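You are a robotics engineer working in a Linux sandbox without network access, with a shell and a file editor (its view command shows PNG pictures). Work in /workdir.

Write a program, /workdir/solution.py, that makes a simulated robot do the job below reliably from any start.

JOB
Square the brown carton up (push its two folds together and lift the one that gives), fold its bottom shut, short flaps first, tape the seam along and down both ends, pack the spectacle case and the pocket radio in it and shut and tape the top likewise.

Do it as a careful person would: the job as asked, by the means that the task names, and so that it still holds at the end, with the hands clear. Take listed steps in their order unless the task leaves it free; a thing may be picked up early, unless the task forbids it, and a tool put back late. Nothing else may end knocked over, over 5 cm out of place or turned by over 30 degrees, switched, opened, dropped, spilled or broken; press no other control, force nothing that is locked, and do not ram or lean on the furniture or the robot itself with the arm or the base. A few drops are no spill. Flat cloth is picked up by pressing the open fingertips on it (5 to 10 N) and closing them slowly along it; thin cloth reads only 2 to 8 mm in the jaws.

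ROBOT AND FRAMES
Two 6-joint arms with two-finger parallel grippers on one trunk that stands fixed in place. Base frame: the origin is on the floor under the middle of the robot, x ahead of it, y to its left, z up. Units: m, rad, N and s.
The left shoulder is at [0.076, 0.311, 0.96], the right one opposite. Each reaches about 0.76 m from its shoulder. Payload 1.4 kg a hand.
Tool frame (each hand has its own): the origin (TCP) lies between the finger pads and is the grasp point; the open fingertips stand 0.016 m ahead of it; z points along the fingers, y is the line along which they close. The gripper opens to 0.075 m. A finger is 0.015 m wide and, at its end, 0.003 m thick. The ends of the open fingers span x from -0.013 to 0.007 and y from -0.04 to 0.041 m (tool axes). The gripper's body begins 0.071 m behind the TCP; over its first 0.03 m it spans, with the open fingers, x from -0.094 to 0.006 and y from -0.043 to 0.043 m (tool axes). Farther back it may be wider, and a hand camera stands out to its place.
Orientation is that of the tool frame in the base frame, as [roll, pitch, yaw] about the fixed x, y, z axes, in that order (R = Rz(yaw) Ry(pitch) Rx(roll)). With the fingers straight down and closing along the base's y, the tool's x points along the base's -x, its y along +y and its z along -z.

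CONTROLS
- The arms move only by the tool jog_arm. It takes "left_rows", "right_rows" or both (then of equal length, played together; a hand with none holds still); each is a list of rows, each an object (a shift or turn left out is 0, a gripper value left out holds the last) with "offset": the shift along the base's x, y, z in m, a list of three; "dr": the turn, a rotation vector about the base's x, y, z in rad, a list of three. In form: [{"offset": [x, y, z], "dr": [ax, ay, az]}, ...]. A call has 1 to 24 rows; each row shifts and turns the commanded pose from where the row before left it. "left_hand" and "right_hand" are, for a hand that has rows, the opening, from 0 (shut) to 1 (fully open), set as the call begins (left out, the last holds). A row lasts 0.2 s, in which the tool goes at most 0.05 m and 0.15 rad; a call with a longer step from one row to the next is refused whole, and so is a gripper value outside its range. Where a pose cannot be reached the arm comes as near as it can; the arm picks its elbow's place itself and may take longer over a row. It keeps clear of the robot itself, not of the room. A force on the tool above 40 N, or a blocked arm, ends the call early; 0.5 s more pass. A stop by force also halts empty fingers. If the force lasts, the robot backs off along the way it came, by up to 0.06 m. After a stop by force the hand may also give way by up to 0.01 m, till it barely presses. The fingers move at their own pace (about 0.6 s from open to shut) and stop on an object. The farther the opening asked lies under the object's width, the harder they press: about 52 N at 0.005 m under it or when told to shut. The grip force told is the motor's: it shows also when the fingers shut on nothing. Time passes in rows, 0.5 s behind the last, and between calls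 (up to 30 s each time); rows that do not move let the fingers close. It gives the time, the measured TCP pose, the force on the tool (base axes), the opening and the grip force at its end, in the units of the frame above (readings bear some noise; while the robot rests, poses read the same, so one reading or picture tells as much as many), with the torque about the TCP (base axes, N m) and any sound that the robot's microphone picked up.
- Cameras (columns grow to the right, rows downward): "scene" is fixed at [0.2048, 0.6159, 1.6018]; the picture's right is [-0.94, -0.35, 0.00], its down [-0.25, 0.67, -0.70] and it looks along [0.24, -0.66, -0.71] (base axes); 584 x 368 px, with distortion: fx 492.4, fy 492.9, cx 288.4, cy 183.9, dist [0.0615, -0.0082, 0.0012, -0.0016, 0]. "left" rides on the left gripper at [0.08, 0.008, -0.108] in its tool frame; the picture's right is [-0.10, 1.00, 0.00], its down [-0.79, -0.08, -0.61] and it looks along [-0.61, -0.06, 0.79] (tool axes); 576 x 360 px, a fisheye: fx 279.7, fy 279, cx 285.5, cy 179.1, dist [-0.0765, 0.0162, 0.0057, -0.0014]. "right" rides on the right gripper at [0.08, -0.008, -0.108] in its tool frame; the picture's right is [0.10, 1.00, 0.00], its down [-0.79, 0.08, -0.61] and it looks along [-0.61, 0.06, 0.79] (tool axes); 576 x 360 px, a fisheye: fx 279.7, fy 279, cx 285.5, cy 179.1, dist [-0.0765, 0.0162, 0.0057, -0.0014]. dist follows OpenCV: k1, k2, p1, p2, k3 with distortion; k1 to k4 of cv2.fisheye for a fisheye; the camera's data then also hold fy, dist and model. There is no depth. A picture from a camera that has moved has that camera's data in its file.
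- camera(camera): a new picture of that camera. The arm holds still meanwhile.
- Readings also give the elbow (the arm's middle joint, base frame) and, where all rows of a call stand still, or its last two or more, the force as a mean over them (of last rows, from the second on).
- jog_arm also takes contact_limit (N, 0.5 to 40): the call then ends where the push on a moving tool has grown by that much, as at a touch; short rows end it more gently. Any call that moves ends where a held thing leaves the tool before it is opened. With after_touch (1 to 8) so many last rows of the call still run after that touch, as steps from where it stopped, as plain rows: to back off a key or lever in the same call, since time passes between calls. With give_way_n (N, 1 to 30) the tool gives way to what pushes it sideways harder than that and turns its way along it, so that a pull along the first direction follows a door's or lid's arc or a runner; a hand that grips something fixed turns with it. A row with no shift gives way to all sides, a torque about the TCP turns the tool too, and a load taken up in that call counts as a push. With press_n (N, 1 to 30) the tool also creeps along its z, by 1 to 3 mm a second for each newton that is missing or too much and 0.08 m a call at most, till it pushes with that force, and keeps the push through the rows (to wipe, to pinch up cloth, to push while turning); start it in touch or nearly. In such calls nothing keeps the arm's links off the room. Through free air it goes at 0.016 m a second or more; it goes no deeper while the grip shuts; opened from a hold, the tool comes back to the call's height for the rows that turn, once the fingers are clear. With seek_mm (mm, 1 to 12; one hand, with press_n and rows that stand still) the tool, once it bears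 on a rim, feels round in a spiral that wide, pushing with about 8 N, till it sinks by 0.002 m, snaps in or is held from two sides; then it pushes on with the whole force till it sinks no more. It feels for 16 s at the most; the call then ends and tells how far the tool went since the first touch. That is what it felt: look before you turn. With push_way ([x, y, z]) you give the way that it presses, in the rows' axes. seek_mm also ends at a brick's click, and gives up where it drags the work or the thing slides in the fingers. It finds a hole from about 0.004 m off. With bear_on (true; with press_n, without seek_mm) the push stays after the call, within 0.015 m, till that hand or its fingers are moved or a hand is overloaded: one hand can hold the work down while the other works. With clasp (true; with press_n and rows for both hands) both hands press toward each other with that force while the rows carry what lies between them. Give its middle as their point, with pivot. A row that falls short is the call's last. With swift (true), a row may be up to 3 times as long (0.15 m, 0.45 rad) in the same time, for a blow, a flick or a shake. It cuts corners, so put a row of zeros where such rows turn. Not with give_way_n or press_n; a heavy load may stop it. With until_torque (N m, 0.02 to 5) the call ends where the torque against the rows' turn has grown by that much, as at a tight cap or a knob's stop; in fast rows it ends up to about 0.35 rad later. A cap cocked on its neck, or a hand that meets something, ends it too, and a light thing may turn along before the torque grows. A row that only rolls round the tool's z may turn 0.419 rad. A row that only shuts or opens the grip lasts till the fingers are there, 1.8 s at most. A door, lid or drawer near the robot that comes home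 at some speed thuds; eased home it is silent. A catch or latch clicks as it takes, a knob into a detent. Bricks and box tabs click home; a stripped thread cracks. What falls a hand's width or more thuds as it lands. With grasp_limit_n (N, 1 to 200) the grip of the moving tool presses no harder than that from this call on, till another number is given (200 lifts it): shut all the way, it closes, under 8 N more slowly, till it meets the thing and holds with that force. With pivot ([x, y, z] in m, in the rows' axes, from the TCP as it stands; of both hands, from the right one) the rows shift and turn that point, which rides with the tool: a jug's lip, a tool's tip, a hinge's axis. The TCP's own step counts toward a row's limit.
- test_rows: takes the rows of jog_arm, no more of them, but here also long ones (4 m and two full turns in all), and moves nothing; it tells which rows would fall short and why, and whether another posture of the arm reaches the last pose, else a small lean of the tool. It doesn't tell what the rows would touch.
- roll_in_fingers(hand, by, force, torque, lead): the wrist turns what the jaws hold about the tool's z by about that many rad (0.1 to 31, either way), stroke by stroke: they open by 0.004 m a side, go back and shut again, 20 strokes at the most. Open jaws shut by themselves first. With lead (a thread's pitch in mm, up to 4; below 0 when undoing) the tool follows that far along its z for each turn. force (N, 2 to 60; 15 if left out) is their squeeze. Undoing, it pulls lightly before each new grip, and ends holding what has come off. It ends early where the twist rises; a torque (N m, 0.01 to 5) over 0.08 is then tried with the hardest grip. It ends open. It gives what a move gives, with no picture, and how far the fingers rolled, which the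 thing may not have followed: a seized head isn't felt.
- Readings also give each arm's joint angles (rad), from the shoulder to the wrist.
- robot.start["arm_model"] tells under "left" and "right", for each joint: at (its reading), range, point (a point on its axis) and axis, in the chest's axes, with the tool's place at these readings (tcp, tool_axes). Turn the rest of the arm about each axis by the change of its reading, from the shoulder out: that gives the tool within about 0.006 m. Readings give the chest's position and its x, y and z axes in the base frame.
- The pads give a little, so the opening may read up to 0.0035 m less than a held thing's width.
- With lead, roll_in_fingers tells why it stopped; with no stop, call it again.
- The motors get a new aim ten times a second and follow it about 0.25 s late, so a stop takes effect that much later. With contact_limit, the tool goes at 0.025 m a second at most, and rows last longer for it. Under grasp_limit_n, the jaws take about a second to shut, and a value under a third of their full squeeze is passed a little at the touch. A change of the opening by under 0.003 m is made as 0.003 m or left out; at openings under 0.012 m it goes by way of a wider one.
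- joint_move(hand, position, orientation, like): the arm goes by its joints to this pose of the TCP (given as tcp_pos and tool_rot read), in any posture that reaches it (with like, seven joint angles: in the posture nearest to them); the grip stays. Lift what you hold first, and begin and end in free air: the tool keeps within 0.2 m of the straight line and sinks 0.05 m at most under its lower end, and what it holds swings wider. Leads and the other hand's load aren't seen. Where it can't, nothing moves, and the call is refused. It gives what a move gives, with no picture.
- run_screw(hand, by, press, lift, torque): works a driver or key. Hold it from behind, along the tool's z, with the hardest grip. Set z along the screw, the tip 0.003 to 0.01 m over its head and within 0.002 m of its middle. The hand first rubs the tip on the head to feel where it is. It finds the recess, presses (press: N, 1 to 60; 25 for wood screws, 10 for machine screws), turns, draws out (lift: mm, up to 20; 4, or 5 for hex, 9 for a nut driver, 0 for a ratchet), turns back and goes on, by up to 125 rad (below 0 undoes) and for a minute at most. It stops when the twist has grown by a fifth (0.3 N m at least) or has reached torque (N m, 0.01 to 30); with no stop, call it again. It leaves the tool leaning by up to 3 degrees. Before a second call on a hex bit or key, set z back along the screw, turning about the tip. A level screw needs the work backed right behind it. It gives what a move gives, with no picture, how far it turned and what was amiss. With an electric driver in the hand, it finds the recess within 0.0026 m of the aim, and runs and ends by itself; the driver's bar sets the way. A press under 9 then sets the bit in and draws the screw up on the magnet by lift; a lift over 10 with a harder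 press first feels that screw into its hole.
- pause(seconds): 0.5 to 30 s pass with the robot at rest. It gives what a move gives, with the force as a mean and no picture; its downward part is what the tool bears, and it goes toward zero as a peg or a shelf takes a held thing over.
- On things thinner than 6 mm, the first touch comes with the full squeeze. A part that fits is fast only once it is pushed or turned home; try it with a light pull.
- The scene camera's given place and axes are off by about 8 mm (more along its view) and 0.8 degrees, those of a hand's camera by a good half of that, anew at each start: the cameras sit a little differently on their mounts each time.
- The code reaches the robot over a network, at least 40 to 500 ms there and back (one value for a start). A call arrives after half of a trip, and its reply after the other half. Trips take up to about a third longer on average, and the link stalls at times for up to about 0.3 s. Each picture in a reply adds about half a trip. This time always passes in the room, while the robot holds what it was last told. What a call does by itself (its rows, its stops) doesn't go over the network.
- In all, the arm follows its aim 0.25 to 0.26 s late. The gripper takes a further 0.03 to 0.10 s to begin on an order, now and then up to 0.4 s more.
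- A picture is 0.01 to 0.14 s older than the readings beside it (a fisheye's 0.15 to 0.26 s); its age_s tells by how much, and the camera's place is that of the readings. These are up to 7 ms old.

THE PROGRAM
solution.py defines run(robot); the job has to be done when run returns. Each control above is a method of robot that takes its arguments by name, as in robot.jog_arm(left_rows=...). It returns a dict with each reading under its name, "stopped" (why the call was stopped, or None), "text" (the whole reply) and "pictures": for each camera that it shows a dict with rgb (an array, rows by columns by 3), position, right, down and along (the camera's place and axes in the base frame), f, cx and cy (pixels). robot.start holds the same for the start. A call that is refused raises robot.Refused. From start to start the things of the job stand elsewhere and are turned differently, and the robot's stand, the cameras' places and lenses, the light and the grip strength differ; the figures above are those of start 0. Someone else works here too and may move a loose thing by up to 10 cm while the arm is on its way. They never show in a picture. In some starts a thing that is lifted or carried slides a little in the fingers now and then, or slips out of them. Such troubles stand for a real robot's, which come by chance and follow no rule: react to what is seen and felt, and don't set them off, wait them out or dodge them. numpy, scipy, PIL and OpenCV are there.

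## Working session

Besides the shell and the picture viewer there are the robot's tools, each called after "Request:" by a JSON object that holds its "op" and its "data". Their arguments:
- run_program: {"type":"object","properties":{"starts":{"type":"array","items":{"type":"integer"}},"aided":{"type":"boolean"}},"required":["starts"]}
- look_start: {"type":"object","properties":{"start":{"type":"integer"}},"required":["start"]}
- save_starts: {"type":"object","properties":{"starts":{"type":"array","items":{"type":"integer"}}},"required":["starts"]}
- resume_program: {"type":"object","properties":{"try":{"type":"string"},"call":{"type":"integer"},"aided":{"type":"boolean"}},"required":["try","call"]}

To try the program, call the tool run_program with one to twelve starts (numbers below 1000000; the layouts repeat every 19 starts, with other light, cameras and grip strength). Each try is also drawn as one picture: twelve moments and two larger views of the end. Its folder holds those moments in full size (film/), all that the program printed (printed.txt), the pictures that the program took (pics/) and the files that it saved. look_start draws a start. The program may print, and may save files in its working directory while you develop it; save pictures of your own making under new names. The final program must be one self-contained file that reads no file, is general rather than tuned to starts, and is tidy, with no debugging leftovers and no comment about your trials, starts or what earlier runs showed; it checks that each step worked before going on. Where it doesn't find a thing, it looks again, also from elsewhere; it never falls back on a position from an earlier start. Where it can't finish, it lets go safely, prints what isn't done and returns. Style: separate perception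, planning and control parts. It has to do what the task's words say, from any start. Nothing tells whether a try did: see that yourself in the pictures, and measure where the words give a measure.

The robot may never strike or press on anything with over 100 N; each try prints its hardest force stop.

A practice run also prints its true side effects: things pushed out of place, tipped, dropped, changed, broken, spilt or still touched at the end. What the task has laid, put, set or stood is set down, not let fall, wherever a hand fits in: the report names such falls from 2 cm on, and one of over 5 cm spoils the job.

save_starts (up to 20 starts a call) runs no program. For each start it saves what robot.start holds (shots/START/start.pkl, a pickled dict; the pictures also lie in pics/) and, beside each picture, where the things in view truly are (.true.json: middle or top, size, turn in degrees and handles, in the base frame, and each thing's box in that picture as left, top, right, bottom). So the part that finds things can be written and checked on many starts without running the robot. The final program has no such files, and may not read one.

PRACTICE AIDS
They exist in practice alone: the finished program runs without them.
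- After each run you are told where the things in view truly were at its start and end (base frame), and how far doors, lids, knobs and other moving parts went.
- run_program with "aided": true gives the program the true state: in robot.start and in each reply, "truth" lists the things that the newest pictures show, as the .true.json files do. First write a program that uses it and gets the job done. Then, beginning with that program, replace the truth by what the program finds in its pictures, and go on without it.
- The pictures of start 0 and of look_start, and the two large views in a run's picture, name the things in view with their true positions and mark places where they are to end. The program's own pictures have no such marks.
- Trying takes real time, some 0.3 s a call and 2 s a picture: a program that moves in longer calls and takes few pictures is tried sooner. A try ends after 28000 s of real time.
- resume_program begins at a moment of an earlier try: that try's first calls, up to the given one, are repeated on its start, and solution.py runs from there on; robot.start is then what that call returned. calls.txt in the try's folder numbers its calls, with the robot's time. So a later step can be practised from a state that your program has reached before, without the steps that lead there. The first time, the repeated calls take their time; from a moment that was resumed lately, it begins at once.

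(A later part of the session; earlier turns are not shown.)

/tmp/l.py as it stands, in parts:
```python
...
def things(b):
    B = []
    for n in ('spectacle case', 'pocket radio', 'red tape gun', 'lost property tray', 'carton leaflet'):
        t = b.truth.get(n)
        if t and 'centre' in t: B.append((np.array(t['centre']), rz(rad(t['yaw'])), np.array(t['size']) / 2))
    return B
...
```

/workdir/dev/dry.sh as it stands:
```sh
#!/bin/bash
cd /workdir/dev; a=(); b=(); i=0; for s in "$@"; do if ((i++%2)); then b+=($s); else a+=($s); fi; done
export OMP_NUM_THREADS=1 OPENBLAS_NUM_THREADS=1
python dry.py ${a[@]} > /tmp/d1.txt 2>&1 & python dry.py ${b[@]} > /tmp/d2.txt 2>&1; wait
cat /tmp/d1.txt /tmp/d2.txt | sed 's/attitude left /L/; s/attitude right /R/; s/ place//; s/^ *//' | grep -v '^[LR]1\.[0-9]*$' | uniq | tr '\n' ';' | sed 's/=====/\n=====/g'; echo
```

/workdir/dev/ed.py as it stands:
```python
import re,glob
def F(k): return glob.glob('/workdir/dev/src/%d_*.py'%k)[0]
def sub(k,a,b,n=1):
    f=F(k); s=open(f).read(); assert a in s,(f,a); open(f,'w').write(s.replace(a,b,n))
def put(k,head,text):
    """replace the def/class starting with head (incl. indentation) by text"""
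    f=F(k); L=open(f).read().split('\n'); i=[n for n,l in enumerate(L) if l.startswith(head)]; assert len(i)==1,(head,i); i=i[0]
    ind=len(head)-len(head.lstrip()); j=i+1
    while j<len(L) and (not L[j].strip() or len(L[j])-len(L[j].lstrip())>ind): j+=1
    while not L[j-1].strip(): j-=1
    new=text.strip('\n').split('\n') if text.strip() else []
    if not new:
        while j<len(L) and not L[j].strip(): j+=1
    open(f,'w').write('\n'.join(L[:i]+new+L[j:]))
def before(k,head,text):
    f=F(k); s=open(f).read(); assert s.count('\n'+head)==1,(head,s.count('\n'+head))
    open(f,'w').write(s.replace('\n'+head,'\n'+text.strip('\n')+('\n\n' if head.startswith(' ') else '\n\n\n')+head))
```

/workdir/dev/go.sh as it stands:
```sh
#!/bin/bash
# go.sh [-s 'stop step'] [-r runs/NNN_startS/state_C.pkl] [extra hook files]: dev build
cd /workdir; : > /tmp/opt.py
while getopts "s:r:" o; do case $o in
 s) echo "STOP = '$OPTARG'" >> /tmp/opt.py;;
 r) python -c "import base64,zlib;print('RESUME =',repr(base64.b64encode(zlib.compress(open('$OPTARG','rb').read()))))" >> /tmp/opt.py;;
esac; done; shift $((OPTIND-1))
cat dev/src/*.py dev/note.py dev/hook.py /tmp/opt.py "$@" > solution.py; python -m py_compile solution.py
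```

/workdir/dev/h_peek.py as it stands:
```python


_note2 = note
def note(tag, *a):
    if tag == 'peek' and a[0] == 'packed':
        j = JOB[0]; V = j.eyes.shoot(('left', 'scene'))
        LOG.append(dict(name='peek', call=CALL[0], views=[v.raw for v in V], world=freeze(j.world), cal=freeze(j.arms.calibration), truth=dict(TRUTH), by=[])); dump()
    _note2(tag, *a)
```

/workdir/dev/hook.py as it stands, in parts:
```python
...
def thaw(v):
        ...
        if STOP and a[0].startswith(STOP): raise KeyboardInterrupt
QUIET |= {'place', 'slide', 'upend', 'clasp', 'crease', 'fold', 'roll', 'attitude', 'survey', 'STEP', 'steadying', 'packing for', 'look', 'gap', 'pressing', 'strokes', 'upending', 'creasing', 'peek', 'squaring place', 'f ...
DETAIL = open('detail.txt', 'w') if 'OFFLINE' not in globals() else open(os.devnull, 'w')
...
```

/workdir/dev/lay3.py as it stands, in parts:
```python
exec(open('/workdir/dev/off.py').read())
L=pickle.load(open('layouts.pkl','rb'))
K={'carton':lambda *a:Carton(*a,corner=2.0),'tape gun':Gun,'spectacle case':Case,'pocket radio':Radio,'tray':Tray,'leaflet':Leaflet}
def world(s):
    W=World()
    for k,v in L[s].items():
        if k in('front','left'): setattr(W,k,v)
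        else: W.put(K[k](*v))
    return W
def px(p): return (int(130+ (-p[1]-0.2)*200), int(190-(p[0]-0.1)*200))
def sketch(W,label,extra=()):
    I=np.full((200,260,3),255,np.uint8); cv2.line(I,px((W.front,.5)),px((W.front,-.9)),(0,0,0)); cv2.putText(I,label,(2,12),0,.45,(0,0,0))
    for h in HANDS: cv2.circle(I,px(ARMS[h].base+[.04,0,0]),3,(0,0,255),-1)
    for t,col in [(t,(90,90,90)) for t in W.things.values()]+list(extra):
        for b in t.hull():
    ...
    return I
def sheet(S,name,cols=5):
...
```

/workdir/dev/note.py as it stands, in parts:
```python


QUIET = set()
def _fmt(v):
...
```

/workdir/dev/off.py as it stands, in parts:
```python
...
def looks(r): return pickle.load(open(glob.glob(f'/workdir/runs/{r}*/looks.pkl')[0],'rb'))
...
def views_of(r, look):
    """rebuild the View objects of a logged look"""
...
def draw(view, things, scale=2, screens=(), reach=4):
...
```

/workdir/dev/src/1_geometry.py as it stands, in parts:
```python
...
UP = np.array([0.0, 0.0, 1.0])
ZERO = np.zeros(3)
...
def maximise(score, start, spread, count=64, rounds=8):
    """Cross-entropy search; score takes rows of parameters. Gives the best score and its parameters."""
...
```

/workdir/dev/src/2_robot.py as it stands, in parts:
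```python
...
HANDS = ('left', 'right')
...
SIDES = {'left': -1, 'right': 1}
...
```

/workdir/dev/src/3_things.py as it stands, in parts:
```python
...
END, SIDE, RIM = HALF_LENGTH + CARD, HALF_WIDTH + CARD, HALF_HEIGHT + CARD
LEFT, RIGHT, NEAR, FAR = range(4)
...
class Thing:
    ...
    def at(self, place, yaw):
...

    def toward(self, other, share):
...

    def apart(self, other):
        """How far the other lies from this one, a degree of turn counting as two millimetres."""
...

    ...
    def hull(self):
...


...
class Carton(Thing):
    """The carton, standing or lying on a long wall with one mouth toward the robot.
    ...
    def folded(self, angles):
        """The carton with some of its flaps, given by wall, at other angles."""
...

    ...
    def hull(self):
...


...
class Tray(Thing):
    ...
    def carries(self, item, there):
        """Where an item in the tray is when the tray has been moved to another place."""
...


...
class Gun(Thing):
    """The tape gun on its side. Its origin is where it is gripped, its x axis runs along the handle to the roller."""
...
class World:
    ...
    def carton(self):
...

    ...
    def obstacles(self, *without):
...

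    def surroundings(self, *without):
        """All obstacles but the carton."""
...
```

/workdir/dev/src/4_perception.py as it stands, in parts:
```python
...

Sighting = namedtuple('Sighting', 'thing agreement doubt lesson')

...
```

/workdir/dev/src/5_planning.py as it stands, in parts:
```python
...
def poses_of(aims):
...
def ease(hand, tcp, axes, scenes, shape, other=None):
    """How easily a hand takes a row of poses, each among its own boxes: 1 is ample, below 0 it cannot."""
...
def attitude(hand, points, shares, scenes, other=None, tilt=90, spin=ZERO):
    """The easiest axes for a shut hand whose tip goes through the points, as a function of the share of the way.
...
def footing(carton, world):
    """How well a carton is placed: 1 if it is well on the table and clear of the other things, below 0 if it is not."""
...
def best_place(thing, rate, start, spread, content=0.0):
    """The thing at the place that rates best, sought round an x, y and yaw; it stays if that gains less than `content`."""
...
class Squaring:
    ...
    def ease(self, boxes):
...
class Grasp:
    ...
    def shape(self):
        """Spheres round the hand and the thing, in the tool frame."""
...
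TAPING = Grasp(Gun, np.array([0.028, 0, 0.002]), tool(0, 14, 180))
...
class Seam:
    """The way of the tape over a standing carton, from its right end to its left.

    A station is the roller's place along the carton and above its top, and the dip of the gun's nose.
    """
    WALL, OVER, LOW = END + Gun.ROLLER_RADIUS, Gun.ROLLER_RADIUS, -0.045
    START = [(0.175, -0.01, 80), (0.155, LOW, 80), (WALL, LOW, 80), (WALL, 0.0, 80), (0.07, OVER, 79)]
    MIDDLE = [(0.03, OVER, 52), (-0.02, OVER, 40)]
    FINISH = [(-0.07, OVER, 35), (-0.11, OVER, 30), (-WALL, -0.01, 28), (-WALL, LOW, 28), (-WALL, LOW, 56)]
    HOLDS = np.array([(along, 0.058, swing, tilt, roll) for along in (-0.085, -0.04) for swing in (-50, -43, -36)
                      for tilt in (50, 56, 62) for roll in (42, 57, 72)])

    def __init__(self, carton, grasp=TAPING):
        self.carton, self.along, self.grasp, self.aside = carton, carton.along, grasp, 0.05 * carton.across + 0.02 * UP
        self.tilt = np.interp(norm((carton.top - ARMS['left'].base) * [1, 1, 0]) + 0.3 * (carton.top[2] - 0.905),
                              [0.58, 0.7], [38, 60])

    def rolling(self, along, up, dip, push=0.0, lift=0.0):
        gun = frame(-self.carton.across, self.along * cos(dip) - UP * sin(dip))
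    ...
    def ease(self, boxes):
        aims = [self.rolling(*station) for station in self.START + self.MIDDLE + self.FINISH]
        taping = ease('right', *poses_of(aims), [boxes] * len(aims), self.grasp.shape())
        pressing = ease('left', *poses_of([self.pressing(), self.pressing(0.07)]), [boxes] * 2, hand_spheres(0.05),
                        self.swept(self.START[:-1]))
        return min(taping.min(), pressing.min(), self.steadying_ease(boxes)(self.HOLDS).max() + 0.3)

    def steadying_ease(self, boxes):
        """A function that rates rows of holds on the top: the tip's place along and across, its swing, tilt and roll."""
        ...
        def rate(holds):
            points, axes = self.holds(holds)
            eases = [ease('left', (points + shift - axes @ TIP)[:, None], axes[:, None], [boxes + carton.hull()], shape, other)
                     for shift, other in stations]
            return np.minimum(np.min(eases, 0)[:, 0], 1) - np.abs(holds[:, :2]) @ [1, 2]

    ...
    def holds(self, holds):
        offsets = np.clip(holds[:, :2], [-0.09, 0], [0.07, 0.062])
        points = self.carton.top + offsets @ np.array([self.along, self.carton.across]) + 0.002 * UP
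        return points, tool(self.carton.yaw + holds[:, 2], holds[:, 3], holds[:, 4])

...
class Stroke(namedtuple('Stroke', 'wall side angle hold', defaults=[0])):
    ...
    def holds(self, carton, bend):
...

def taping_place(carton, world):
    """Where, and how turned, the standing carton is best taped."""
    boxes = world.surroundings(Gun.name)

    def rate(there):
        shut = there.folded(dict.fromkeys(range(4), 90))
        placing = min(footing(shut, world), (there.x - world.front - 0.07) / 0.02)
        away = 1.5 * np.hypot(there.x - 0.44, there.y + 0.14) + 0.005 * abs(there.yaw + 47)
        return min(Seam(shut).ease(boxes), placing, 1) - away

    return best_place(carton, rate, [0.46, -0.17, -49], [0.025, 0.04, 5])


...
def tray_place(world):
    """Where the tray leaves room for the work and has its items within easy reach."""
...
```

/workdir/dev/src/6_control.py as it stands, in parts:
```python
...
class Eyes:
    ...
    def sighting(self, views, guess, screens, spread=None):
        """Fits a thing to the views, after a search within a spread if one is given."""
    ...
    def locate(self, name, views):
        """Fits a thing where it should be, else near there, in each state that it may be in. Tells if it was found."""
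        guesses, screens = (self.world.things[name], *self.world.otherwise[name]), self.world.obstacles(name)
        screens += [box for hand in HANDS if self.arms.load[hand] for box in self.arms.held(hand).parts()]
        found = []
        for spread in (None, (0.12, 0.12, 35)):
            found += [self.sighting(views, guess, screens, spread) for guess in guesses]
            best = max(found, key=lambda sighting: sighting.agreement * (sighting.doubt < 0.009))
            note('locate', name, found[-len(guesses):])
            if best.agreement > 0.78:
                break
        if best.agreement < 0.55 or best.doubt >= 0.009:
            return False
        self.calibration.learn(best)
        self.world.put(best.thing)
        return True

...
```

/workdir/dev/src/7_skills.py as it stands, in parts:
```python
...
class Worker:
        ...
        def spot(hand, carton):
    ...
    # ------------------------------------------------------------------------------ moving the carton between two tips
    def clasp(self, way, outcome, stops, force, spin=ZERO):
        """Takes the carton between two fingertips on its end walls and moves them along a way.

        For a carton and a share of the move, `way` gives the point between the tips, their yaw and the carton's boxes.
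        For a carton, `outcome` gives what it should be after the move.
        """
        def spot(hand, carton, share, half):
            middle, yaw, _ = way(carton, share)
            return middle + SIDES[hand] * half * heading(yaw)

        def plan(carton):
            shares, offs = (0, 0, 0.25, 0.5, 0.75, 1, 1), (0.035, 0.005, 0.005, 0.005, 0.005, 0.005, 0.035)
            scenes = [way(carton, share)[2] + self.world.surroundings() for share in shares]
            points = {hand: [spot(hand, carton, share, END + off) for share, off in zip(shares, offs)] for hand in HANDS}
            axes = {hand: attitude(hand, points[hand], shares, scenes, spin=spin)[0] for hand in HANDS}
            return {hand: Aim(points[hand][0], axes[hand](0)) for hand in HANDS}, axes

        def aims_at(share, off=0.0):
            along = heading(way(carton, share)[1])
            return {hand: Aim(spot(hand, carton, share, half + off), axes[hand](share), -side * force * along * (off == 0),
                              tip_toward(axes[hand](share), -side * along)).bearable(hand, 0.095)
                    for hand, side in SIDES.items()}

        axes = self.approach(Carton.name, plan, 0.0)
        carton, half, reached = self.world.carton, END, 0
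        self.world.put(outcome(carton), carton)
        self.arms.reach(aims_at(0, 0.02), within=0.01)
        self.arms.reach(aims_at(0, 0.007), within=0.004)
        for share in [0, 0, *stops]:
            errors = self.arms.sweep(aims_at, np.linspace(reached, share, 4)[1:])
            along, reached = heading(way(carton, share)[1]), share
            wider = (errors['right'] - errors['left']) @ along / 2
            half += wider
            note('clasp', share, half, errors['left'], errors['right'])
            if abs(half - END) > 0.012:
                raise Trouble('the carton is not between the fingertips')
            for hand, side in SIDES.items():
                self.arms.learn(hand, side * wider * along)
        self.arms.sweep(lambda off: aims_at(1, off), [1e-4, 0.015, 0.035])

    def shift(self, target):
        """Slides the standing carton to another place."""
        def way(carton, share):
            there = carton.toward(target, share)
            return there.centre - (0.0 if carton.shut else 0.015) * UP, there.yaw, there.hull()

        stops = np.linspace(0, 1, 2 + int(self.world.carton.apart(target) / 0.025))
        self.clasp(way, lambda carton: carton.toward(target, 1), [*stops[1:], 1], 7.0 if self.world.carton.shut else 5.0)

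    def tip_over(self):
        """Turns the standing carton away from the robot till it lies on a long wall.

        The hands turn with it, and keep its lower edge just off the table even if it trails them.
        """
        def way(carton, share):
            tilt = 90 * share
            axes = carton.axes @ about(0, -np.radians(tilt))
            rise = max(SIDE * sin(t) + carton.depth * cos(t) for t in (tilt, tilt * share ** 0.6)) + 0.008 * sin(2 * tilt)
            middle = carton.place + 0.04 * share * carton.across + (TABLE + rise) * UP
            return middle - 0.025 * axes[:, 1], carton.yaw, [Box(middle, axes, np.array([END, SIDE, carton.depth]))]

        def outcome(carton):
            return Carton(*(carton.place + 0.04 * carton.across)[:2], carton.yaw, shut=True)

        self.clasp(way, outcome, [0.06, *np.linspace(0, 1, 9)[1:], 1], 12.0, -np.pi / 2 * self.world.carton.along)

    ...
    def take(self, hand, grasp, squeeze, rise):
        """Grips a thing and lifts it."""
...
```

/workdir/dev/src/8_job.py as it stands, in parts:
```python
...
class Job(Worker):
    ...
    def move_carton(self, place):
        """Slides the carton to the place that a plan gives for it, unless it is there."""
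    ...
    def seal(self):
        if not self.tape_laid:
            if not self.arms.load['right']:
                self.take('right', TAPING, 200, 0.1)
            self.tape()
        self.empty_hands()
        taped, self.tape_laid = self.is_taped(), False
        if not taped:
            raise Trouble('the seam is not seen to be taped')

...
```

```bash
cd /workdir/dev; cat > /tmp/e.py <<'E'
from ed import *
sub(5,"""    HOLDS = np.array([(along, 0.058, swing, tilt, roll) for along in (-0.085, -0.04) for swing in (-50, -43, -36)
                      for tilt in (50, 56, 62) for roll in (42, 57, 72)])""",
"""    HOLDS = np.array([(0, 0.012, -64, 55, 64), (0, 0.024, -57, 55, 61), (-0.015, 0.031, -58, 58, 74),
                      (-0.028, 0.033, -57, 60, 75), (-0.01, 0.031, -52, 58, 61), (-0.026, 0.038, -52, 58, 66),
                      (-0.02, 0.036, -50, 58, 60), (-0.028, 0.042, -50, 61, 68), (-0.04, 0.058, -43, 56, 57)])""")
sub(5,"self.steadying_ease(boxes)(self.HOLDS).max() + 0.3)","self.steadying_ease(boxes)(self.HOLDS).max() + 0.25)")
sub(5,"return np.minimum(np.min(eases, 0)[:, 0], 1) - np.abs(holds[:, :2]) @ [1, 2]","return np.minimum(np.min(eases, 0)[:, 0], 0.9) - np.abs(holds[:, :2]) @ [3, 10]")
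sub(5,"offsets = np.clip(holds[:, :2], [-0.09, 0], [0.07, 0.062])","offsets = np.clip(holds[:, :2], [-0.055, 0], [0.055, 0.062])")
put(5,'def taping_place','''
def taping_place(carton, world, content=0.0):
    """Where, and how turned, the standing carton is best taped."""
    boxes = world.surroundings(Gun.name)

    def rate(there):
        shut = there.folded(dict.fromkeys(range(4), 90))
        placing = min(footing(shut, world), (there.x - world.front - 0.07) / 0.02)
        away = 1.5 * np.hypot(there.x - 0.44, there.y + 0.11) + 0.01 * abs(there.yaw + 39)
        return min(Seam(shut).ease(boxes), placing, 1) - away

    return best_place(carton, rate, [0.47, -0.13, -40], [0.025, 0.04, 5], content)
''')
E
PYTHONPATH=. python /tmp/e.py
cat > /tmp/m.py <<'E'
exec(open('/workdir/dev/lay3.py').read())
QUIET|={'place','steadying'}
for s in range(int(sys.argv[1]),19,2):
  W=world(s); t=tray_place(W)
  if t is not W.things['tray']:
      for it in W.items: W.put(W.things['tray'].carries(it,t))
      W.put(t)
  g=W.things['tape gun']; W.reserved=g.hull(); del W.things['tape gun']
  out='%2d '%s
  for shut in (False,True):
    if shut:
        for it in W.items: del W.things[it.name]
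    c=taping_place(Carton(0.43,-.13,-80,lying=False,shut=shut),W).folded(dict.fromkeys(range(4),90)); S=Seam(c); boxes=W.surroundings()
    rate=S.steadying_ease(boxes)
    sc,b=maximise(rate,S.HOLDS[np.argmax(rate(S.HOLDS))],[0.02,0.01,8,6,15],64,8)
    aims=[S.rolling(*st) for st in S.START+S.MIDDLE+S.FINISH]
    t=ease('right',*poses_of(aims),[boxes]*len(aims),S.grasp.shape()).min()
    o=c.folded({NEAR:32,FAR:32})
    cl=[attitude(h,[o.centre+SIDES[h]*(END+off)*o.along for off in (.035,.005)],(0,0),[o.hull()+boxes]*2)[1] for h in HANDS]
    out+='| %.3f %.3f %.0f hold %.2f %s tape %.2f clasp %s foot %.1f '%(c.x,c.y,c.yaw,sc+np.abs(b[:2])@[3,10],np.round(b[:2]*1e3).astype(int),t,np.round(cl,2),footing(c,W))
  print(out)
E
export OMP_NUM_THREADS=1 OPENBLAS_NUM_THREADS=1; python /tmp/m.py 0 > /tmp/m0.txt & python /tmp/m.py 1 > /tmp/m1.txt; wait; cat /tmp/m0.txt /tmp/m1.txt | sort -n
```

```text
 0 | 0.432 -0.098 -34 hold 0.90 [6 3] tape 1.20 clasp [1.32 0.87] foot 1.1 | 0.490 -0.072 -38 hold 0.86 [-9 34] tape 0.72 clasp [1.32 0.76] foot 2.8 
 1 | 0.483 -0.105 -35 hold 0.88 [-14  35] tape 1.20 clasp [1.32 0.6 ] foot 0.8 | 0.490 -0.072 -38 hold 0.86 [-9 34] tape 0.72 clasp [1.32 0.76] foot 1.4 
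 2 | 0.470 -0.108 -37 hold 0.86 [-8 34] tape 1.20 clasp [1.32 0.81] foot 0.8 | 0.481 -0.119 -41 hold 0.89 [-28  40] tape 0.63 clasp [1.32 0.77] foot 0.8 
 3 | 0.406 -0.101 -38 hold 0.90 [3 7] tape 1.20 clasp [1.32 1.21] foot 1.9 | 0.462 -0.111 -45 hold 0.90 [-34  42] tape 0.50 clasp [1.32 1.04] foot 0.5 
 4 | 0.466 -0.109 -38 hold 0.88 [-12  34] tape 1.20 clasp [1.32 0.86] foot 0.7 | 0.486 -0.106 -40 hold 0.90 [-26  38] tape 0.67 clasp [1.32 0.74] foot 1.0 
 5 | 0.478 -0.104 -36 hold 0.86 [-11  33] tape 1.20 clasp [1.32 0.71] foot 0.8 | 0.490 -0.072 -38 hold 0.86 [-9 34] tape 0.72 clasp [1.32 0.76] foot 4.4 
 6 | 0.417 -0.101 -36 hold 0.90 [6 3] tape 1.20 clasp [1.32 1.07] foot 1.2 | 0.488 -0.091 -39 hold 0.90 [-23  38] tape 0.71 clasp [1.32 0.78] foot 1.3 
 7 | 0.432 -0.110 -38 hold 0.90 [ 5 17] tape 1.20 clasp [1.32 1.02] foot 1.3 | 0.481 -0.108 -41 hold 0.90 [-23  40] tape 0.63 clasp [1.32 0.8 ] foot 1.8 
 8 | 0.413 -0.100 -37 hold 0.90 [8 5] tape 1.20 clasp [1.32 1.15] foot 1.1 | 0.490 -0.072 -38 hold 0.86 [-9 34] tape 0.72 clasp [1.32 0.76] foot 5.7 
 9 | 0.406 -0.101 -38 hold 0.90 [3 7] tape 1.20 clasp [1.32 1.2 ] foot 2.3 | 0.457 -0.100 -47 hold 0.89 [-42  43] tape 0.52 clasp [1.32 0.85] foot 2.1 
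10 | 0.407 -0.101 -38 hold 0.90 [3 6] tape 1.20 clasp [1.32 1.19] foot 1.3 | 0.493 -0.077 -37 hold 0.89 [-14  35] tape 0.75 clasp [1.32 0.68] foot 1.1 
11 | 0.478 -0.104 -36 hold 0.86 [-11  33] tape 1.20 clasp [1.32 0.71] foot 0.8 | 0.490 -0.072 -38 hold 0.86 [-9 34] tape 0.72 clasp [1.32 0.76] foot 4.4 
12 | 0.428 -0.092 -35 hold 0.90 [6 3] tape 1.20 clasp [1.32 0.98] foot 1.0 | 0.490 -0.072 -38 hold 0.86 [-9 34] tape 0.72 clasp [1.32 0.76] foot 1.3 
13 | 0.411 -0.097 -38 hold 0.90 [3 7] tape 1.20 clasp [1.32 1.19] foot 2.5 | 0.490 -0.072 -38 hold 0.86 [-9 34] tape 0.72 clasp [1.32 0.76] foot 1.4 
14 | 0.435 -0.103 -33 hold 0.90 [3 5] tape 1.15 clasp [1.32 0.83] foot 1.0 | 0.490 -0.072 -38 hold 0.86 [-9 34] tape 0.72 clasp [1.32 0.76] foot 1.4 
15 | 0.474 -0.108 -37 hold 0.87 [-12  34] tape 1.20 clasp [1.32 0.76] foot 0.7 | 0.490 -0.072 -38 hold 0.86 [-9 34] tape 0.72 clasp [1.32 0.76] foot 1.2 
16 | 0.442 -0.108 -36 hold 0.90 [ 3 17] tape 1.20 clasp [1.32 0.86] foot 1.0 | 0.490 -0.072 -38 hold 0.86 [-9 34] tape 0.72 clasp [1.32 0.76] foot 2.1 
17 | 0.432 -0.098 -34 hold 0.90 [6 3] tape 1.20 clasp [1.32 0.87] foot 1.1 | 0.483 -0.113 -40 hold 0.90 [-31  38] tape 0.62 clasp [1.32 0.73] foot 1.7 
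18 | 0.425 -0.102 -35 hold 0.90 [6 3] tape 1.20 clasp [1.32 0.94] foot 1.1 | 0.490 -0.072 -38 hold 0.86 [-9 34] tape 0.72 clasp [1.32 0.76] foot 3.0 
```

```bash
cd /workdir; grep -h "look" runs/077_start{3,12}/detail.txt | grep -v " C(" | cut -c1-200; cd dev; cat > /tmp/m.py <<'E'
exec(open('/workdir/dev/off.py').read())
S=[]
for r in ('077_start3','077_start12'):
  for l in looks(r):
    if l['name']=='spectacle case' and l['by'][0]=='approach':
        V,cal=views_of(r,l); W=thaw(l['world']); th=W.things[l['name']]
        for v in V:
            if v.name=='left': S.append(draw(v,[th],1,W.obstacles(th.name),6))
        print(r,l['call'])
cv2.imwrite('/tmp/a.png',np.vstack([np.hstack(S[:2]),np.hstack(S[-2:])]))
E
python /tmp/m.py
```

```text
  #11 look ok 0.57/5.3 0.56/5.3 tray(0.386 0.015 -84.8) ERR 5 2 z0.742 y0.2 t0 
  #29 look ok 0.72/5.7,0.28/6.9 0.71/5.7,0.06/7.5 tray(0.363 0.180 -75.6) ERR 2 6 z0.742 y-0.6 t0 
  #33 look ok 0.76/6.8,0.33/8.1 0.76/6.8,0.76/6.8 pock(0.326 0.166 -77.7) ERR 7 -1 z0.770 y-0.7 t0 
  #37 look ok 0.88/8.6,0.79/8.7 spec(0.404 0.182 -73.5) ERR 5 -5 z0.757 y-0.5 t0 
  #258 look ok 0.82/5.5 tape(0.408 -0.685 -7.3) ERR 5 -9 z0.764 y0.7 t0 
  #275 look ok 0.88/5.5 tape(0.382 -0.670 27.0) ERR 4 -5 z0.764 y0.0 t0 
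  #281 look ok 0.80/5.5 tape(0.381 -0.672 27.1) ERR 3 -7 z0.764 y0.1 t0 
  #443 look ok 0.89/8.8 spec(0.403 0.192 -74.1) ERR 4 5 z0.757 y-1.1 t0 
  #479 look ok 0.81/8.6 spec(0.419 0.134 -51.2) ERR 13 -13 z0.763 y-4.2 t5 
  #484 look NO 0.84/10.4 spec(0.419 0.134 -51.2) ERR 13 -13 z0.763 y-4.2 t5 
  #489 look NO 0.88/10.1 spec(0.419 0.134 -51.2) ERR 13 -13 z0.763 y-4.2 t5 
  #494 look ok 0.72/5.2 0.72/5.2 spec(0.417 0.143 -49.4) ERR 11 -4 z0.763 y-2.4 t5 
  #500 look NO 0.82/10.9 spec(0.417 0.143 -49.4) ERR 11 -4 z0.763 y-2.4 t5 
  #11 look ok 0.58/5.4 0.59/5.4 tray(0.478 0.093 24.8) ERR -5 0 z0.742 y-0.2 t0 
  #25 look ok 0.61/5.4,0.61/5.4 0.61/5.4,0.62/5.4 tray(0.475 0.167 11.8) ERR 0 4 z0.742 y-0.2 t0 
  #29 look ok 0.61/5.8,0.61/5.8 0.61/5.8,0.59/5.8 pock(0.467 0.197 12.2) ERR 3 -6 z0.770 y2.2 t0 
  #33 look ok 0.81/5.8,0.81/5.8 spec(0.484 0.120 13.6) ERR 3 -3 z0.757 y-0.4 t0 
  #237 look ok 0.88/5.8 tape(0.461 -0.665 -7.1) ERR 8 -7 z0.764 y0.9 t0 
  #255 look ok 0.86/5.7 tape(0.431 -0.623 34.8) ERR 8 0 z0.764 y0.8 t0 
  #261 look ok 0.81/5.7 tape(0.427 -0.627 34.8) ERR 4 -3 z0.764 y0.8 t0 
  #416 look ok 0.93/4.8 spec(0.484 0.128 13.3) ERR 3 5 z0.757 y-0.7 t0 
077_start3 443
077_start3 479
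077_start3 484
077_start3 500
077_start12 416
```

View /tmp/a.png

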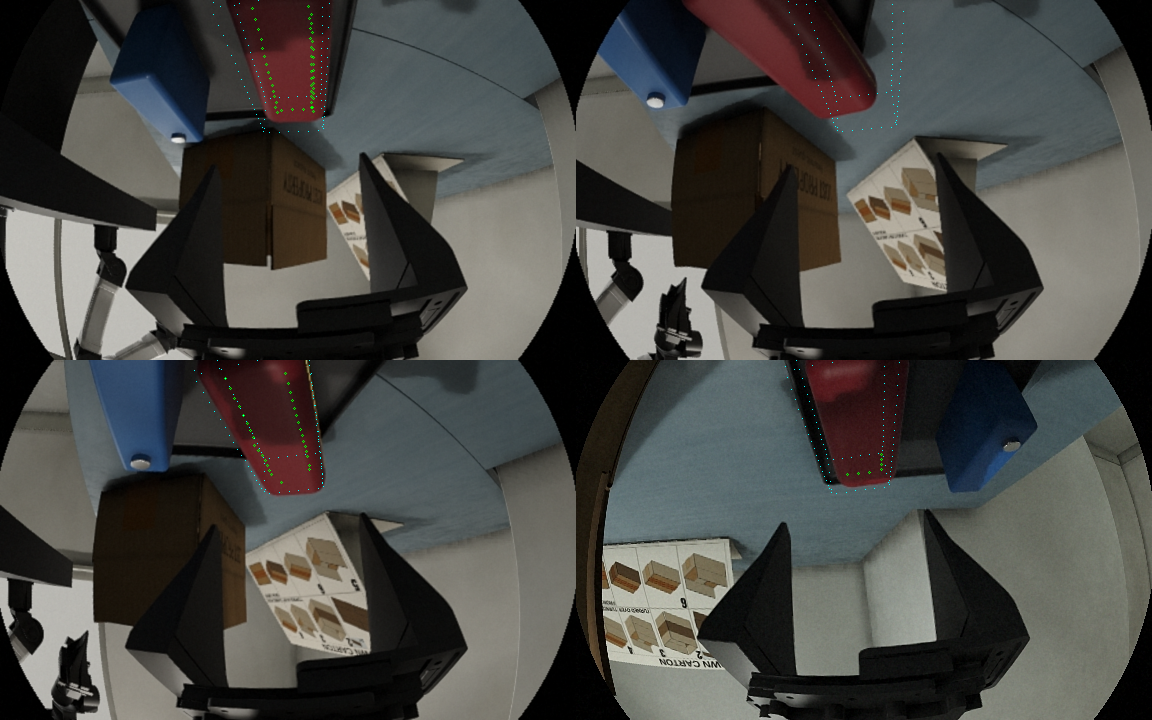

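```bash
cd /workdir/dev; cat > /tmp/e.py <<'E'
from ed import *
sub(4,"Sighting = namedtuple('Sighting', 'thing agreement doubt lesson')",'''class Sighting(namedtuple('Sighting', 'thing agreement doubt lesson')):
    """A fitted thing, the share of its outline that the pictures bear out, and how uncertain its place is."""

    @property
    def worth(self):
        return self.agreement * (self.doubt < (0.013 if self.agreement > 0.75 else 0.009))''')
sub(6,"""            best = max(found, key=lambda sighting: sighting.agreement * (sighting.doubt < 0.009))
""","""            best = max(found, key=lambda sighting: sighting.worth)
""")
sub(6,"""            if best.agreement > 0.78:
                break
        if best.agreement < 0.55 or best.doubt >= 0.009:""","""            if best.worth > 0.78:
                break
        if best.worth < 0.55:""")
sub(7,'''    def clasp(self, way, outcome, stops, force, spin=ZERO):
        """Takes the carton between two fingertips on its end walls and moves them along a way.
''','''    def clasp(self, way, outcome, stops, force, apart=END, spin=ZERO):
        """Takes the carton between two fingertips on opposite walls, each `apart` from its middle, and moves them.
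''')
sub(7,"spot(hand, carton, share, END + off)","spot(hand, carton, share, apart + off)")
sub(7,"carton, half, reached = self.world.carton, END, 0","carton, half, reached = self.world.carton, apart, 0")
sub(7,"if abs(half - END) > 0.012:","if abs(half - apart) > 0.012:")
put(7,'    def shift','''
    def shift(self, target):
        """Slides the standing carton toward another place: by its end walls, unless its long walls face the hands."""
        def way(carton, share):
            there = carton.toward(target, share)
            return there.centre - (0.0 if carton.shut else 0.015) * UP, there.yaw - 90 * lengthwise, there.hull()

        lengthwise = self.world.carton.yaw > -24
        if lengthwise:
            target = target.at(target.place, max(target.yaw, -45))
        stops = np.linspace(0, 1, 2 + int(self.world.carton.apart(target) / 0.025))
        self.clasp(way, lambda carton: carton.toward(target, 1), [*stops[1:], 1], 7.0 if self.world.carton.shut else 5.0,
                   SIDE if lengthwise else END)
''')
sub(7,"12.0, -np.pi / 2 * self.world.carton.along)","12.0, spin=-np.pi / 2 * self.world.carton.along)")
sub(8,"""            if not self.arms.load['right']:
                self.take('right', TAPING, 200, 0.1)""","""            if not self.arms.load['right']:
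                self.move_carton(lambda carton, world: taping_place(carton, world, 0.3))
                self.take('right', TAPING, 200, 0.1)""")
E
PYTHONPATH=. python /tmp/e.py; ./dry.sh 2 5 9 16; ./go.sh dev/h_peek.py
```

```text
===== 2;[standing it ] packing for (-1.21 -0.25 -1.49 0.33 -1.85 0.2);[packing the ] packing for (-1.21 -0.25 -1.49 0.33 -1.85 0.2);The carton is packed and taped.;460 calls 3440 rows 136 pictures 41 s;
===== 9;[folding the ] taping_place 0.376;[taping the t] taping_place 0.376;[taping the t] steadying 0.341 (-0.0417 0.0427 -49.8 57.9 65.5);The carton is packed and taped.;449 calls 3359 rows 136 pictures 39 s;
===== 5;[standing it ] packing for (-3.03 -0.39 -3.66 0.18 -4.26 0.21);[packing the ] packing for (-3.03 -0.39 -3.66 0.18 -4.26 0.21);The carton is packed and taped.;448 calls 3303 rows 136 pictures 42 s;
===== 16;The carton is packed and taped.;474 calls 3510 rows 154 pictures 39 s;
```

Request:
{"op": "run_program", "data": {"starts": [2,5,9,16], "aided": true}}

```text
start 2: the program ran to its end; ended at 1198 s after 788 calls; force stops 0; side effects: none; picture: runs/078_start2/film.png
truly, at the start (base frame, m): brown carton middle [0.555, -0.169, 0.737], turned -109.0 degrees; spectacle case middle [0.527, 0.088, 0.757], turned 18.0 degrees; brown carton inside top [0.518, -0.157, 0.813], turned -109.0 degrees; pocket radio middle [0.605, 0.111, 0.77], turned 104.0 degrees; brown carton back bottom flap middle [0.428, -0.284, 0.746], turned to 0.0 degrees (shut 90.0, open 0.0); brown carton right bottom flap middle [0.42, -0.319, 0.739], turned to -0.0 degrees (shut 90.0, open 0.0); brown carton front bottom flap middle [0.476, -0.142, 0.737], turned to 0.0 degrees (shut 90.0, open 0.0); brown carton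 left bottom flap middle [0.491, -0.11, 0.743], turned to 0.0 degrees (shut 90.0, open 0.0); brown carton back wall middle [0.507, -0.311, 0.746], turned to 178.0 degrees (shut 90.0, open 0.0); brown carton left wall middle [0.567, -0.136, 0.743], turned to 2.0 degrees (shut 90.0, open 0.0); brown carton back top flap middle [0.586, -0.338, 0.746], turned to 0.0 degrees (shut 90.0, open 0.0); brown carton front top flap middle [0.635, -0.196, 0.737], turned to 0.0 degrees (shut 90.0, open 0.0); brown carton left top flap middle [0.642, -0.162, 0.743], turned to 0.0 degrees (shut 90.0, open 0.0)
truly, at the end (base frame, m): brown carton middle [0.527, -0.054, 0.782], turned -56.0 degrees; brown carton back top flap middle [0.431, -0.118, 0.828], turned to 90.3 degrees (shut 90.0, open 0.0); brown carton back wall middle [0.399, -0.139, 0.782], turned to 89.9 degrees (shut 90.0, open 0.0); brown carton left top flap middle [0.422, -0.035, 0.818], turned to 99.6 degrees (shut 90.0, open 0.0); brown carton right top flap middle [0.504, -0.158, 0.824], turned to 90.0 degrees (shut 90.0, open 0.0); brown carton front top flap middle [0.495, -0.075, 0.828], turned to 90.3 degrees (shut 90.0, open 0.0); brown carton left wall middle [0.401, -0.004, 0.782], turned to 90.1 degrees (shut 90.0, open 0.0); brown carton right wall middle [0.525, -0.189, 0.782], turned to 90.1 degrees (shut 90.0, open 0.0)
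truly, parts that move: brown carton back bottom flap turns from 90 (shut) to 0 (open) degrees: 0 at the start, -8 to 90.4 on the way, 90 at the end; brown carton right bottom flap turns from 90 (shut) to 0 (open) degrees: -0 at the start, -0.1 to 159.1 on the way, 89.7 at the end; brown carton front bottom flap turns from 90 (shut) to 0 (open) degrees: 0 at the start, -1.4 to 90.5 on the way, 90 at the end; brown carton left bottom flap turns from 90 (shut) to 0 (open) degrees: 0 at the start, 0 to 161.2 on the way, 89.7 at the end; brown carton back wall turns from 90 (shut) to 0 (open) degrees: 178 at the start, 45 to 178 on the way, 89.9 at the end; brown carton left wall turns from 90 (shut) to 0 (open) degrees: 2 at the start, 2 to 135 on the way, 90.1 at the end; brown carton back top flap turns from 90 (shut) to 0 (open) degrees: 0 at the start, -1.7 to 90.3 on the way, 90.3 at the end; brown carton front top flap turns from 90 (shut) to 0 (open) degrees: 0 at the start, -4.8 to 90.3 on the way, 90.3 at the end
#0 finding the    #6 survey True cart ERR c=2 tape ERR 15 -9 z0.764 y-1.3 t0  pock ERR 21 -1 z0.770 y-0.0 t0  spec ERR 17 -2 z0.757 y0.4 t0  tray ERR 20 -1 z0.742 y2.4 t0 
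#6 making room rim 0.0022 [-3 5 -3]
#32 squaring the #127 standing it  #151 folding the  #267 laying the t #289 taping the b load 0.642 [-14 -1 3] (0.344 -0.399 0.00716)
taped TTTTTTTTTTT
#370 turning the  #417 standing it  #442 packing the  #474 packing the  #508 folding the  #636 taping the t load 0.769 [-14 -3 3] (0.229 -1.09 -0.559)
taped TTTTTTTTTTT
#714 putting the  #736 putting the    #762 look NO 0.49/4.6 0.05/50.1 tray(0.587 0.102 120.8) ERR 20 -2 z0.742 y-0.2 t0 
  #773 look NO 0.53/4.4 0.53/4.4 tray(0.578 0.107 120.6) ERR 11 3 z0.742 y-0.4 t0 
rim 0.0022 [-2 5 -4]
#786 taking the h The carton is packed and taped.
end #788 t=1198 cpu=74

start 5: the program ran to its end; ended at 118 s after 78 calls; force stops 0; side effects: none; picture: runs/078_start5/film.png
truly, at the start (base frame, m): brown carton middle [0.502, 0.021, 0.737], turned -77.0 degrees; spectacle case middle [0.554, 0.228, 0.757], turned 80.0 degrees; brown carton inside top [0.464, 0.012, 0.813], turned -77.0 degrees; pocket radio middle [0.571, 0.308, 0.77], turned 166.0 degrees; red tape gun middle [0.549, -0.502, 0.764], turned 0.0 degrees; brown carton right bottom flap middle [0.466, -0.178, 0.739], turned to -0.0 degrees (shut 90.0, open 0.0); brown carton back bottom flap middle [0.454, -0.144, 0.746], turned to 0.0 degrees (shut 90.0, open 0.0); brown carton right wall middle [0.544, -0.16, 0.739], turned to 2.0 degrees (shut 90.0, open 0.0); brown carton back wall middle [0.536, -0.126, 0.746], turned to 178.0 degrees (shut 90.0, open 0.0)
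truly, at the end (base frame, m): brown carton middle [0.479, 0.015, 0.737], turned -81.0 degrees; spectacle case middle [0.554, 0.228, 0.757], turned 80.0 degrees; brown carton inside top [0.44, 0.009, 0.813], turned -81.0 degrees; pocket radio middle [0.571, 0.308, 0.77], turned 166.0 degrees; brown carton left bottom flap middle [0.383, 0.112, 0.814], turned to -0.0 degrees (shut 90.0, open 0.0); brown carton left wall middle [0.462, 0.124, 0.814], turned to 88.6 degrees (shut 90.0, open 0.0); brown carton back bottom flap middle [0.396, -0.001, 0.89], turned to 0.0 degrees (shut 90.0, open 0.0); brown carton back wall middle [0.479, 0.012, 0.89], turned to 91.4 degrees (shut 90.0, open 0.0); brown carton left top flap middle [0.541, 0.136, 0.814], turned to 0.2 degrees (shut 90.0, open 0.0); brown carton back top flap middle [0.562, 0.025, 0.89], turned to 0.0 degrees (shut 90.0, open 0.0); lost property tray middle [0.562, 0.267, 0.742], turned 78.0 degrees; brown carton front bottom flap middle [0.396, 0.002, 0.737], turned to 0.0 degrees (shut 90.0, open 0.0); brown carton right bottom flap middle [0.417, -0.109, 0.813], turned to -0.1 degrees (shut 90.0, open 0.0); brown carton front top flap middle [0.561, 0.028, 0.737], turned to 0.1 degrees (shut 90.0, open 0.0); brown carton right wall middle [0.496, -0.097, 0.814], turned to 88.6 degrees (shut 90.0, open 0.0); brown carton right top flap middle [0.575, -0.085, 0.813], turned to -0.1 degrees (shut 90.0, open 0.0)
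truly, parts that move: brown carton right bottom flap turns from 90 (shut) to 0 (open) degrees: -0 at the start, -0.1 to -0 on the way, -0.1 at the end; brown carton back bottom flap turns from 90 (shut) to 0 (open) degrees: 0 at the start, 0 to 0 on the way, 0 at the end; brown carton right wall turns from 90 (shut) to 0 (open) degrees: 2 at the start, 2 to 135 on the way, 88.6 at the end; brown carton back wall turns from 90 (shut) to 0 (open) degrees: 178 at the start, 45 to 178 on the way, 91.4 at the end; brown carton left bottom flap turns from 90 (shut) to 0 (open) degrees: 0 at the start, 0 to 0 on the way, -0 at the end; brown carton front bottom flap turns from 90 (shut) to 0 (open) degrees: 0 at the start, 0 to 0 on the way, 0 at the end; brown carton left wall turns from 90 (shut) to 0 (open) degrees: 2 at the start, 2 to 135 on the way, 88.6 at the end; brown carton left top flap turns from 90 (shut) to 0 (open) degrees: 0 at the start, 0 to 0.2 on the way, 0.2 at the end
#0 finding the    #6 survey True cart ERR 4 -4 z0.741 y-0.5 c=2 tape ERR 3 -8 z0.764 y0.1 t0  pock ERR 7 -1 z0.770 y-0.0 t0  spec ERR 7 -2 z0.757 y-0.4 t0  tray ERR 7 -5 z0.742 y-0.4 t0 
#6 making room #6 squaring the #63 standing it  #64 TROUBLE ['stand_up', 'upend', 'approach', 'go', 'travel']
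Trouble: the left hand finds no way to [0.31 0.02 0.9 ].
#71 TROUBLE ['stand_up', 'upend', 'approach', 'go', 'travel']
Trouble: the left hand finds no way to [0.31 0.02 0.9 ].
#78 TROUBLE ['stand_up', 'upend', 'approach', 'go', 'travel']
end #78 t=118 cpu=16

start 9: the program ran to its end; ended at 1213 s after 673 calls; force stops 0; side effects: none; picture: runs/078_start9/film.png
truly, at the start (base frame, m): brown carton middle [0.42, -0.101, 0.737], turned -86.0 degrees; spectacle case middle [0.501, 0.217, 0.757], turned 129.0 degrees; brown carton inside top [0.381, -0.104, 0.813], turned -86.0 degrees; pocket radio middle [0.452, 0.283, 0.77], turned -145.0 degrees; brown carton front bottom flap middle [0.336, -0.107, 0.737], turned to 0.0 degrees (shut 90.0, open 0.0); brown carton left bottom flap middle [0.338, -0.072, 0.743], turned to 0.0 degrees (shut 90.0, open 0.0); brown carton back bottom flap middle [0.347, -0.257, 0.746], turned to 0.0 degrees (shut 90.0, open 0.0); brown carton left wall middle [0.418, -0.066, 0.743], turned to 2.0 degrees (shut 90.0, open 0.0); brown carton back wall middle [0.43, -0.251, 0.746], turned to 178.0 degrees (shut 90.0, open 0.0); brown carton left top flap middle [0.497, -0.061, 0.743], turned to 0.0 degrees (shut 90.0, open 0.0); brown carton front top flap middle [0.504, -0.096, 0.737], turned to 0.0 degrees (shut 90.0, open 0.0); brown carton back top flap middle [0.514, -0.245, 0.746], turned to 0.0 degrees (shut 90.0, open 0.0); lost property tray middle [0.477, 0.249, 0.742], turned 127.0 degrees
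truly, at the end (base frame, m): brown carton middle [0.518, -0.044, 0.782], turned -39.0 degrees; brown carton back top flap middle [0.445, -0.133, 0.828], turned to 90.3 degrees (shut 90.0, open 0.0); brown carton left top flap middle [0.412, -0.057, 0.82], turned to 96.7 degrees (shut 90.0, open 0.0); brown carton back wall middle [0.421, -0.163, 0.782], turned to 89.6 degrees (shut 90.0, open 0.0); brown carton left wall middle [0.382, -0.034, 0.782], turned to 90.4 degrees (shut 90.0, open 0.0); brown carton front top flap middle [0.494, -0.074, 0.828], turned to 90.3 degrees (shut 90.0, open 0.0); lost property tray middle [0.477, 0.249, 0.742], turned 127.0 degrees; carton leaflet middle [0.723, -0.155, 0.868], turned -104.0 degrees
truly, parts that move: brown carton front bottom flap turns from 90 (shut) to 0 (open) degrees: 0 at the start, -2.2 to 90.5 on the way, 89.9 at the end; brown carton left bottom flap turns from 90 (shut) to 0 (open) degrees: 0 at the start, 0 to 160.1 on the way, 89.7 at the end; brown carton back bottom flap turns from 90 (shut) to 0 (open) degrees: 0 at the start, -9 to 90.5 on the way, 90 at the end; brown carton left wall turns from 90 (shut) to 0 (open) degrees: 2 at the start, 2 to 135 on the way, 90.4 at the end; brown carton back wall turns from 90 (shut) to 0 (open) degrees: 178 at the start, 45 to 178 on the way, 89.6 at the end; brown carton left top flap turns from 90 (shut) to 0 (open) degrees: 0 at the start, -1.5 to 160.7 on the way, 96.7 at the end; brown carton front top flap turns from 90 (shut) to 0 (open) degrees: 0 at the start, -7.2 to 90.3 on the way, 90.3 at the end; brown carton back top flap turns from 90 (shut) to 0 (open) degrees: 0 at the start, -1.6 to 90.3 on the way, 90.3 at the end
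#0 finding the    #6 survey True cart ERR 5 -8 z0.742 y-0.9 t0 c=2 tape ERR 2 -11 z0.764 y-0.3 t0  pock ERR 12 -5 z0.770 y-1.9 t0  spec ERR 11 -6 z0.757 y-2.1 t0  tray ERR 14 -8 z0.742 y-1.8 t0 
#6 making room #6 squaring the #60 standing it  #84 folding the  #200 laying the t #220 taping the b load 0.667 [3 0 1] (0.475 0.178 -0.144)
taped TTTTTTTTTTT
#300 turning the  #348 standing it  #374 packing the  #407 packing the  #439 folding the  #571 taping the t load 0.569 [-11 1 -2] (1.27 -0.989 -0.599)
taped TTTTTTTTTTT
#649 putting the  #671 putting the  #671 taking the h The carton is packed and taped.
end #673 t=1213 cpu=67

start 16: the program ran to its end; ended at 1232 s after 784 calls; force stops 0; side effects: tape gun is still touched; tape gun does not stay where it was left; picture: runs/078_start16/film.png
truly, at the start (base frame, m): brown carton middle [0.479, -0.096, 0.737], turned -99.0 degrees; spectacle case middle [0.522, 0.183, 0.757], turned 2.0 degrees; brown carton inside top [0.44, -0.09, 0.813], turned -99.0 degrees; pocket radio middle [0.604, 0.184, 0.77], turned 88.0 degrees; brown carton right bottom flap middle [0.372, -0.267, 0.739], turned to -0.0 degrees (shut 90.0, open 0.0); red tape gun middle [0.503, -0.55, 0.764], turned 22.0 degrees; brown carton back bottom flap middle [0.374, -0.232, 0.746], turned to 0.0 degrees (shut 90.0, open 0.0); brown carton back wall middle [0.457, -0.244, 0.746], turned to 178.0 degrees (shut 90.0, open 0.0); brown carton back top flap middle [0.54, -0.257, 0.746], turned to 0.0 degrees (shut 90.0, open 0.0)
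truly, at the end (base frame, m): brown carton middle [0.524, -0.022, 0.782], turned -41.0 degrees; brown carton front top flap middle [0.498, -0.051, 0.828], turned to 90.3 degrees (shut 90.0, open 0.0); brown carton left top flap middle [0.417, -0.031, 0.818], turned to 99.7 degrees (shut 90.0, open 0.0); red tape gun middle [0.334, 0.061, 0.959], turned -29.0 degrees; brown carton back top flap middle [0.447, -0.108, 0.828], turned to 90.2 degrees (shut 90.0, open 0.0); brown carton left wall middle [0.388, -0.006, 0.782], turned to 90.3 degrees (shut 90.0, open 0.0); brown carton back wall middle [0.421, -0.137, 0.782], turned to 89.7 degrees (shut 90.0, open 0.0); lost property tray middle [0.544, 0.185, 0.742], turned 15.0 degrees; carton leaflet middle [0.889, -0.183, 0.868], turned -86.0 degrees
truly, parts that move: brown carton right bottom flap turns from 90 (shut) to 0 (open) degrees: -0 at the start, -0 to 158.6 on the way, 89.7 at the end; brown carton back bottom flap turns from 90 (shut) to 0 (open) degrees: 0 at the start, -8.9 to 90.2 on the way, 90 at the end; brown carton back wall turns from 90 (shut) to 0 (open) degrees: 178 at the start, 45 to 178 on the way, 89.7 at the end; brown carton back top flap turns from 90 (shut) to 0 (open) degrees: 0 at the start, -1.6 to 90.3 on the way, 90.2 at the end; brown carton left bottom flap turns from 90 (shut) to 0 (open) degrees: 0 at the start, 0 to 156.9 on the way, 89.7 at the end; brown carton front bottom flap turns from 90 (shut) to 0 (open) degrees: 0 at the start, -2.4 to 90.5 on the way, 90 at the end; brown carton left wall turns from 90 (shut) to 0 (open) degrees: 2 at the start, 2 to 135 on the way, 90.3 at the end; brown carton left top flap turns from 90 (shut) to 0 (open) degrees: 0 at the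 start, 0 to 164.9 on the way, 99.7 at the end
#0 finding the    #6 survey True cart ERR 17 -6 z0.742 y0.3 t0 c=2 tape ERR 20 -10 z0.764 y0.1 t0  pock ERR 21 1 z0.770 y0.2 t0  spec ERR 19 0 z0.757 y0.2 t0  tray ERR 21 0 z0.742 y2.2 t0 
#6 making room rim 0.0024 [0 4 1]
#32 squaring the #89 standing it  #113 folding the  #229 laying the t #249 taping the b load 0.609 [-14 -2 3] (0.279 -1.07 -0.068)
taped TTTTTTTTTTT
#331 turning the  #379 standing it  #405 packing the  #438 packing the  #472 folding the  #606 taping the t load 0.607 [-15 -2 1] (3.91 -2.66 0.0788)
  #667 STOP stopped in row 4 (right hand): the arm was blocked; the commanded pose is now the measured one []
#667 TROUBLE ['seal', 'tape', 'cut_tape', 'roll']
Trouble: stopped in row 4 (right hand): the arm was blocked; the commanded pose is now the measured one.
load 0.68 [1 1 0] (2.03 -4.09 -0.0554)
  #725 STOP stopped in row 4 (right hand): the arm was blocked; the commanded pose is now the measured one []
#725 TROUBLE ['seal', 'tape', 'cut_tape', 'roll']
Trouble: stopped in row 4 (right hand): the arm was blocked; the commanded pose is now the measured one.
load 0.531 [1 0 -1] (1.76 -1.81 -0.116)
  #784 STOP stopped in row 5 (right hand): the arm was blocked; the commanded pose is now the measured one []
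#784 TROUBLE ['seal', 'tape', 'cut_tape', 'roll']
end #784 t=1232 cpu=68
```

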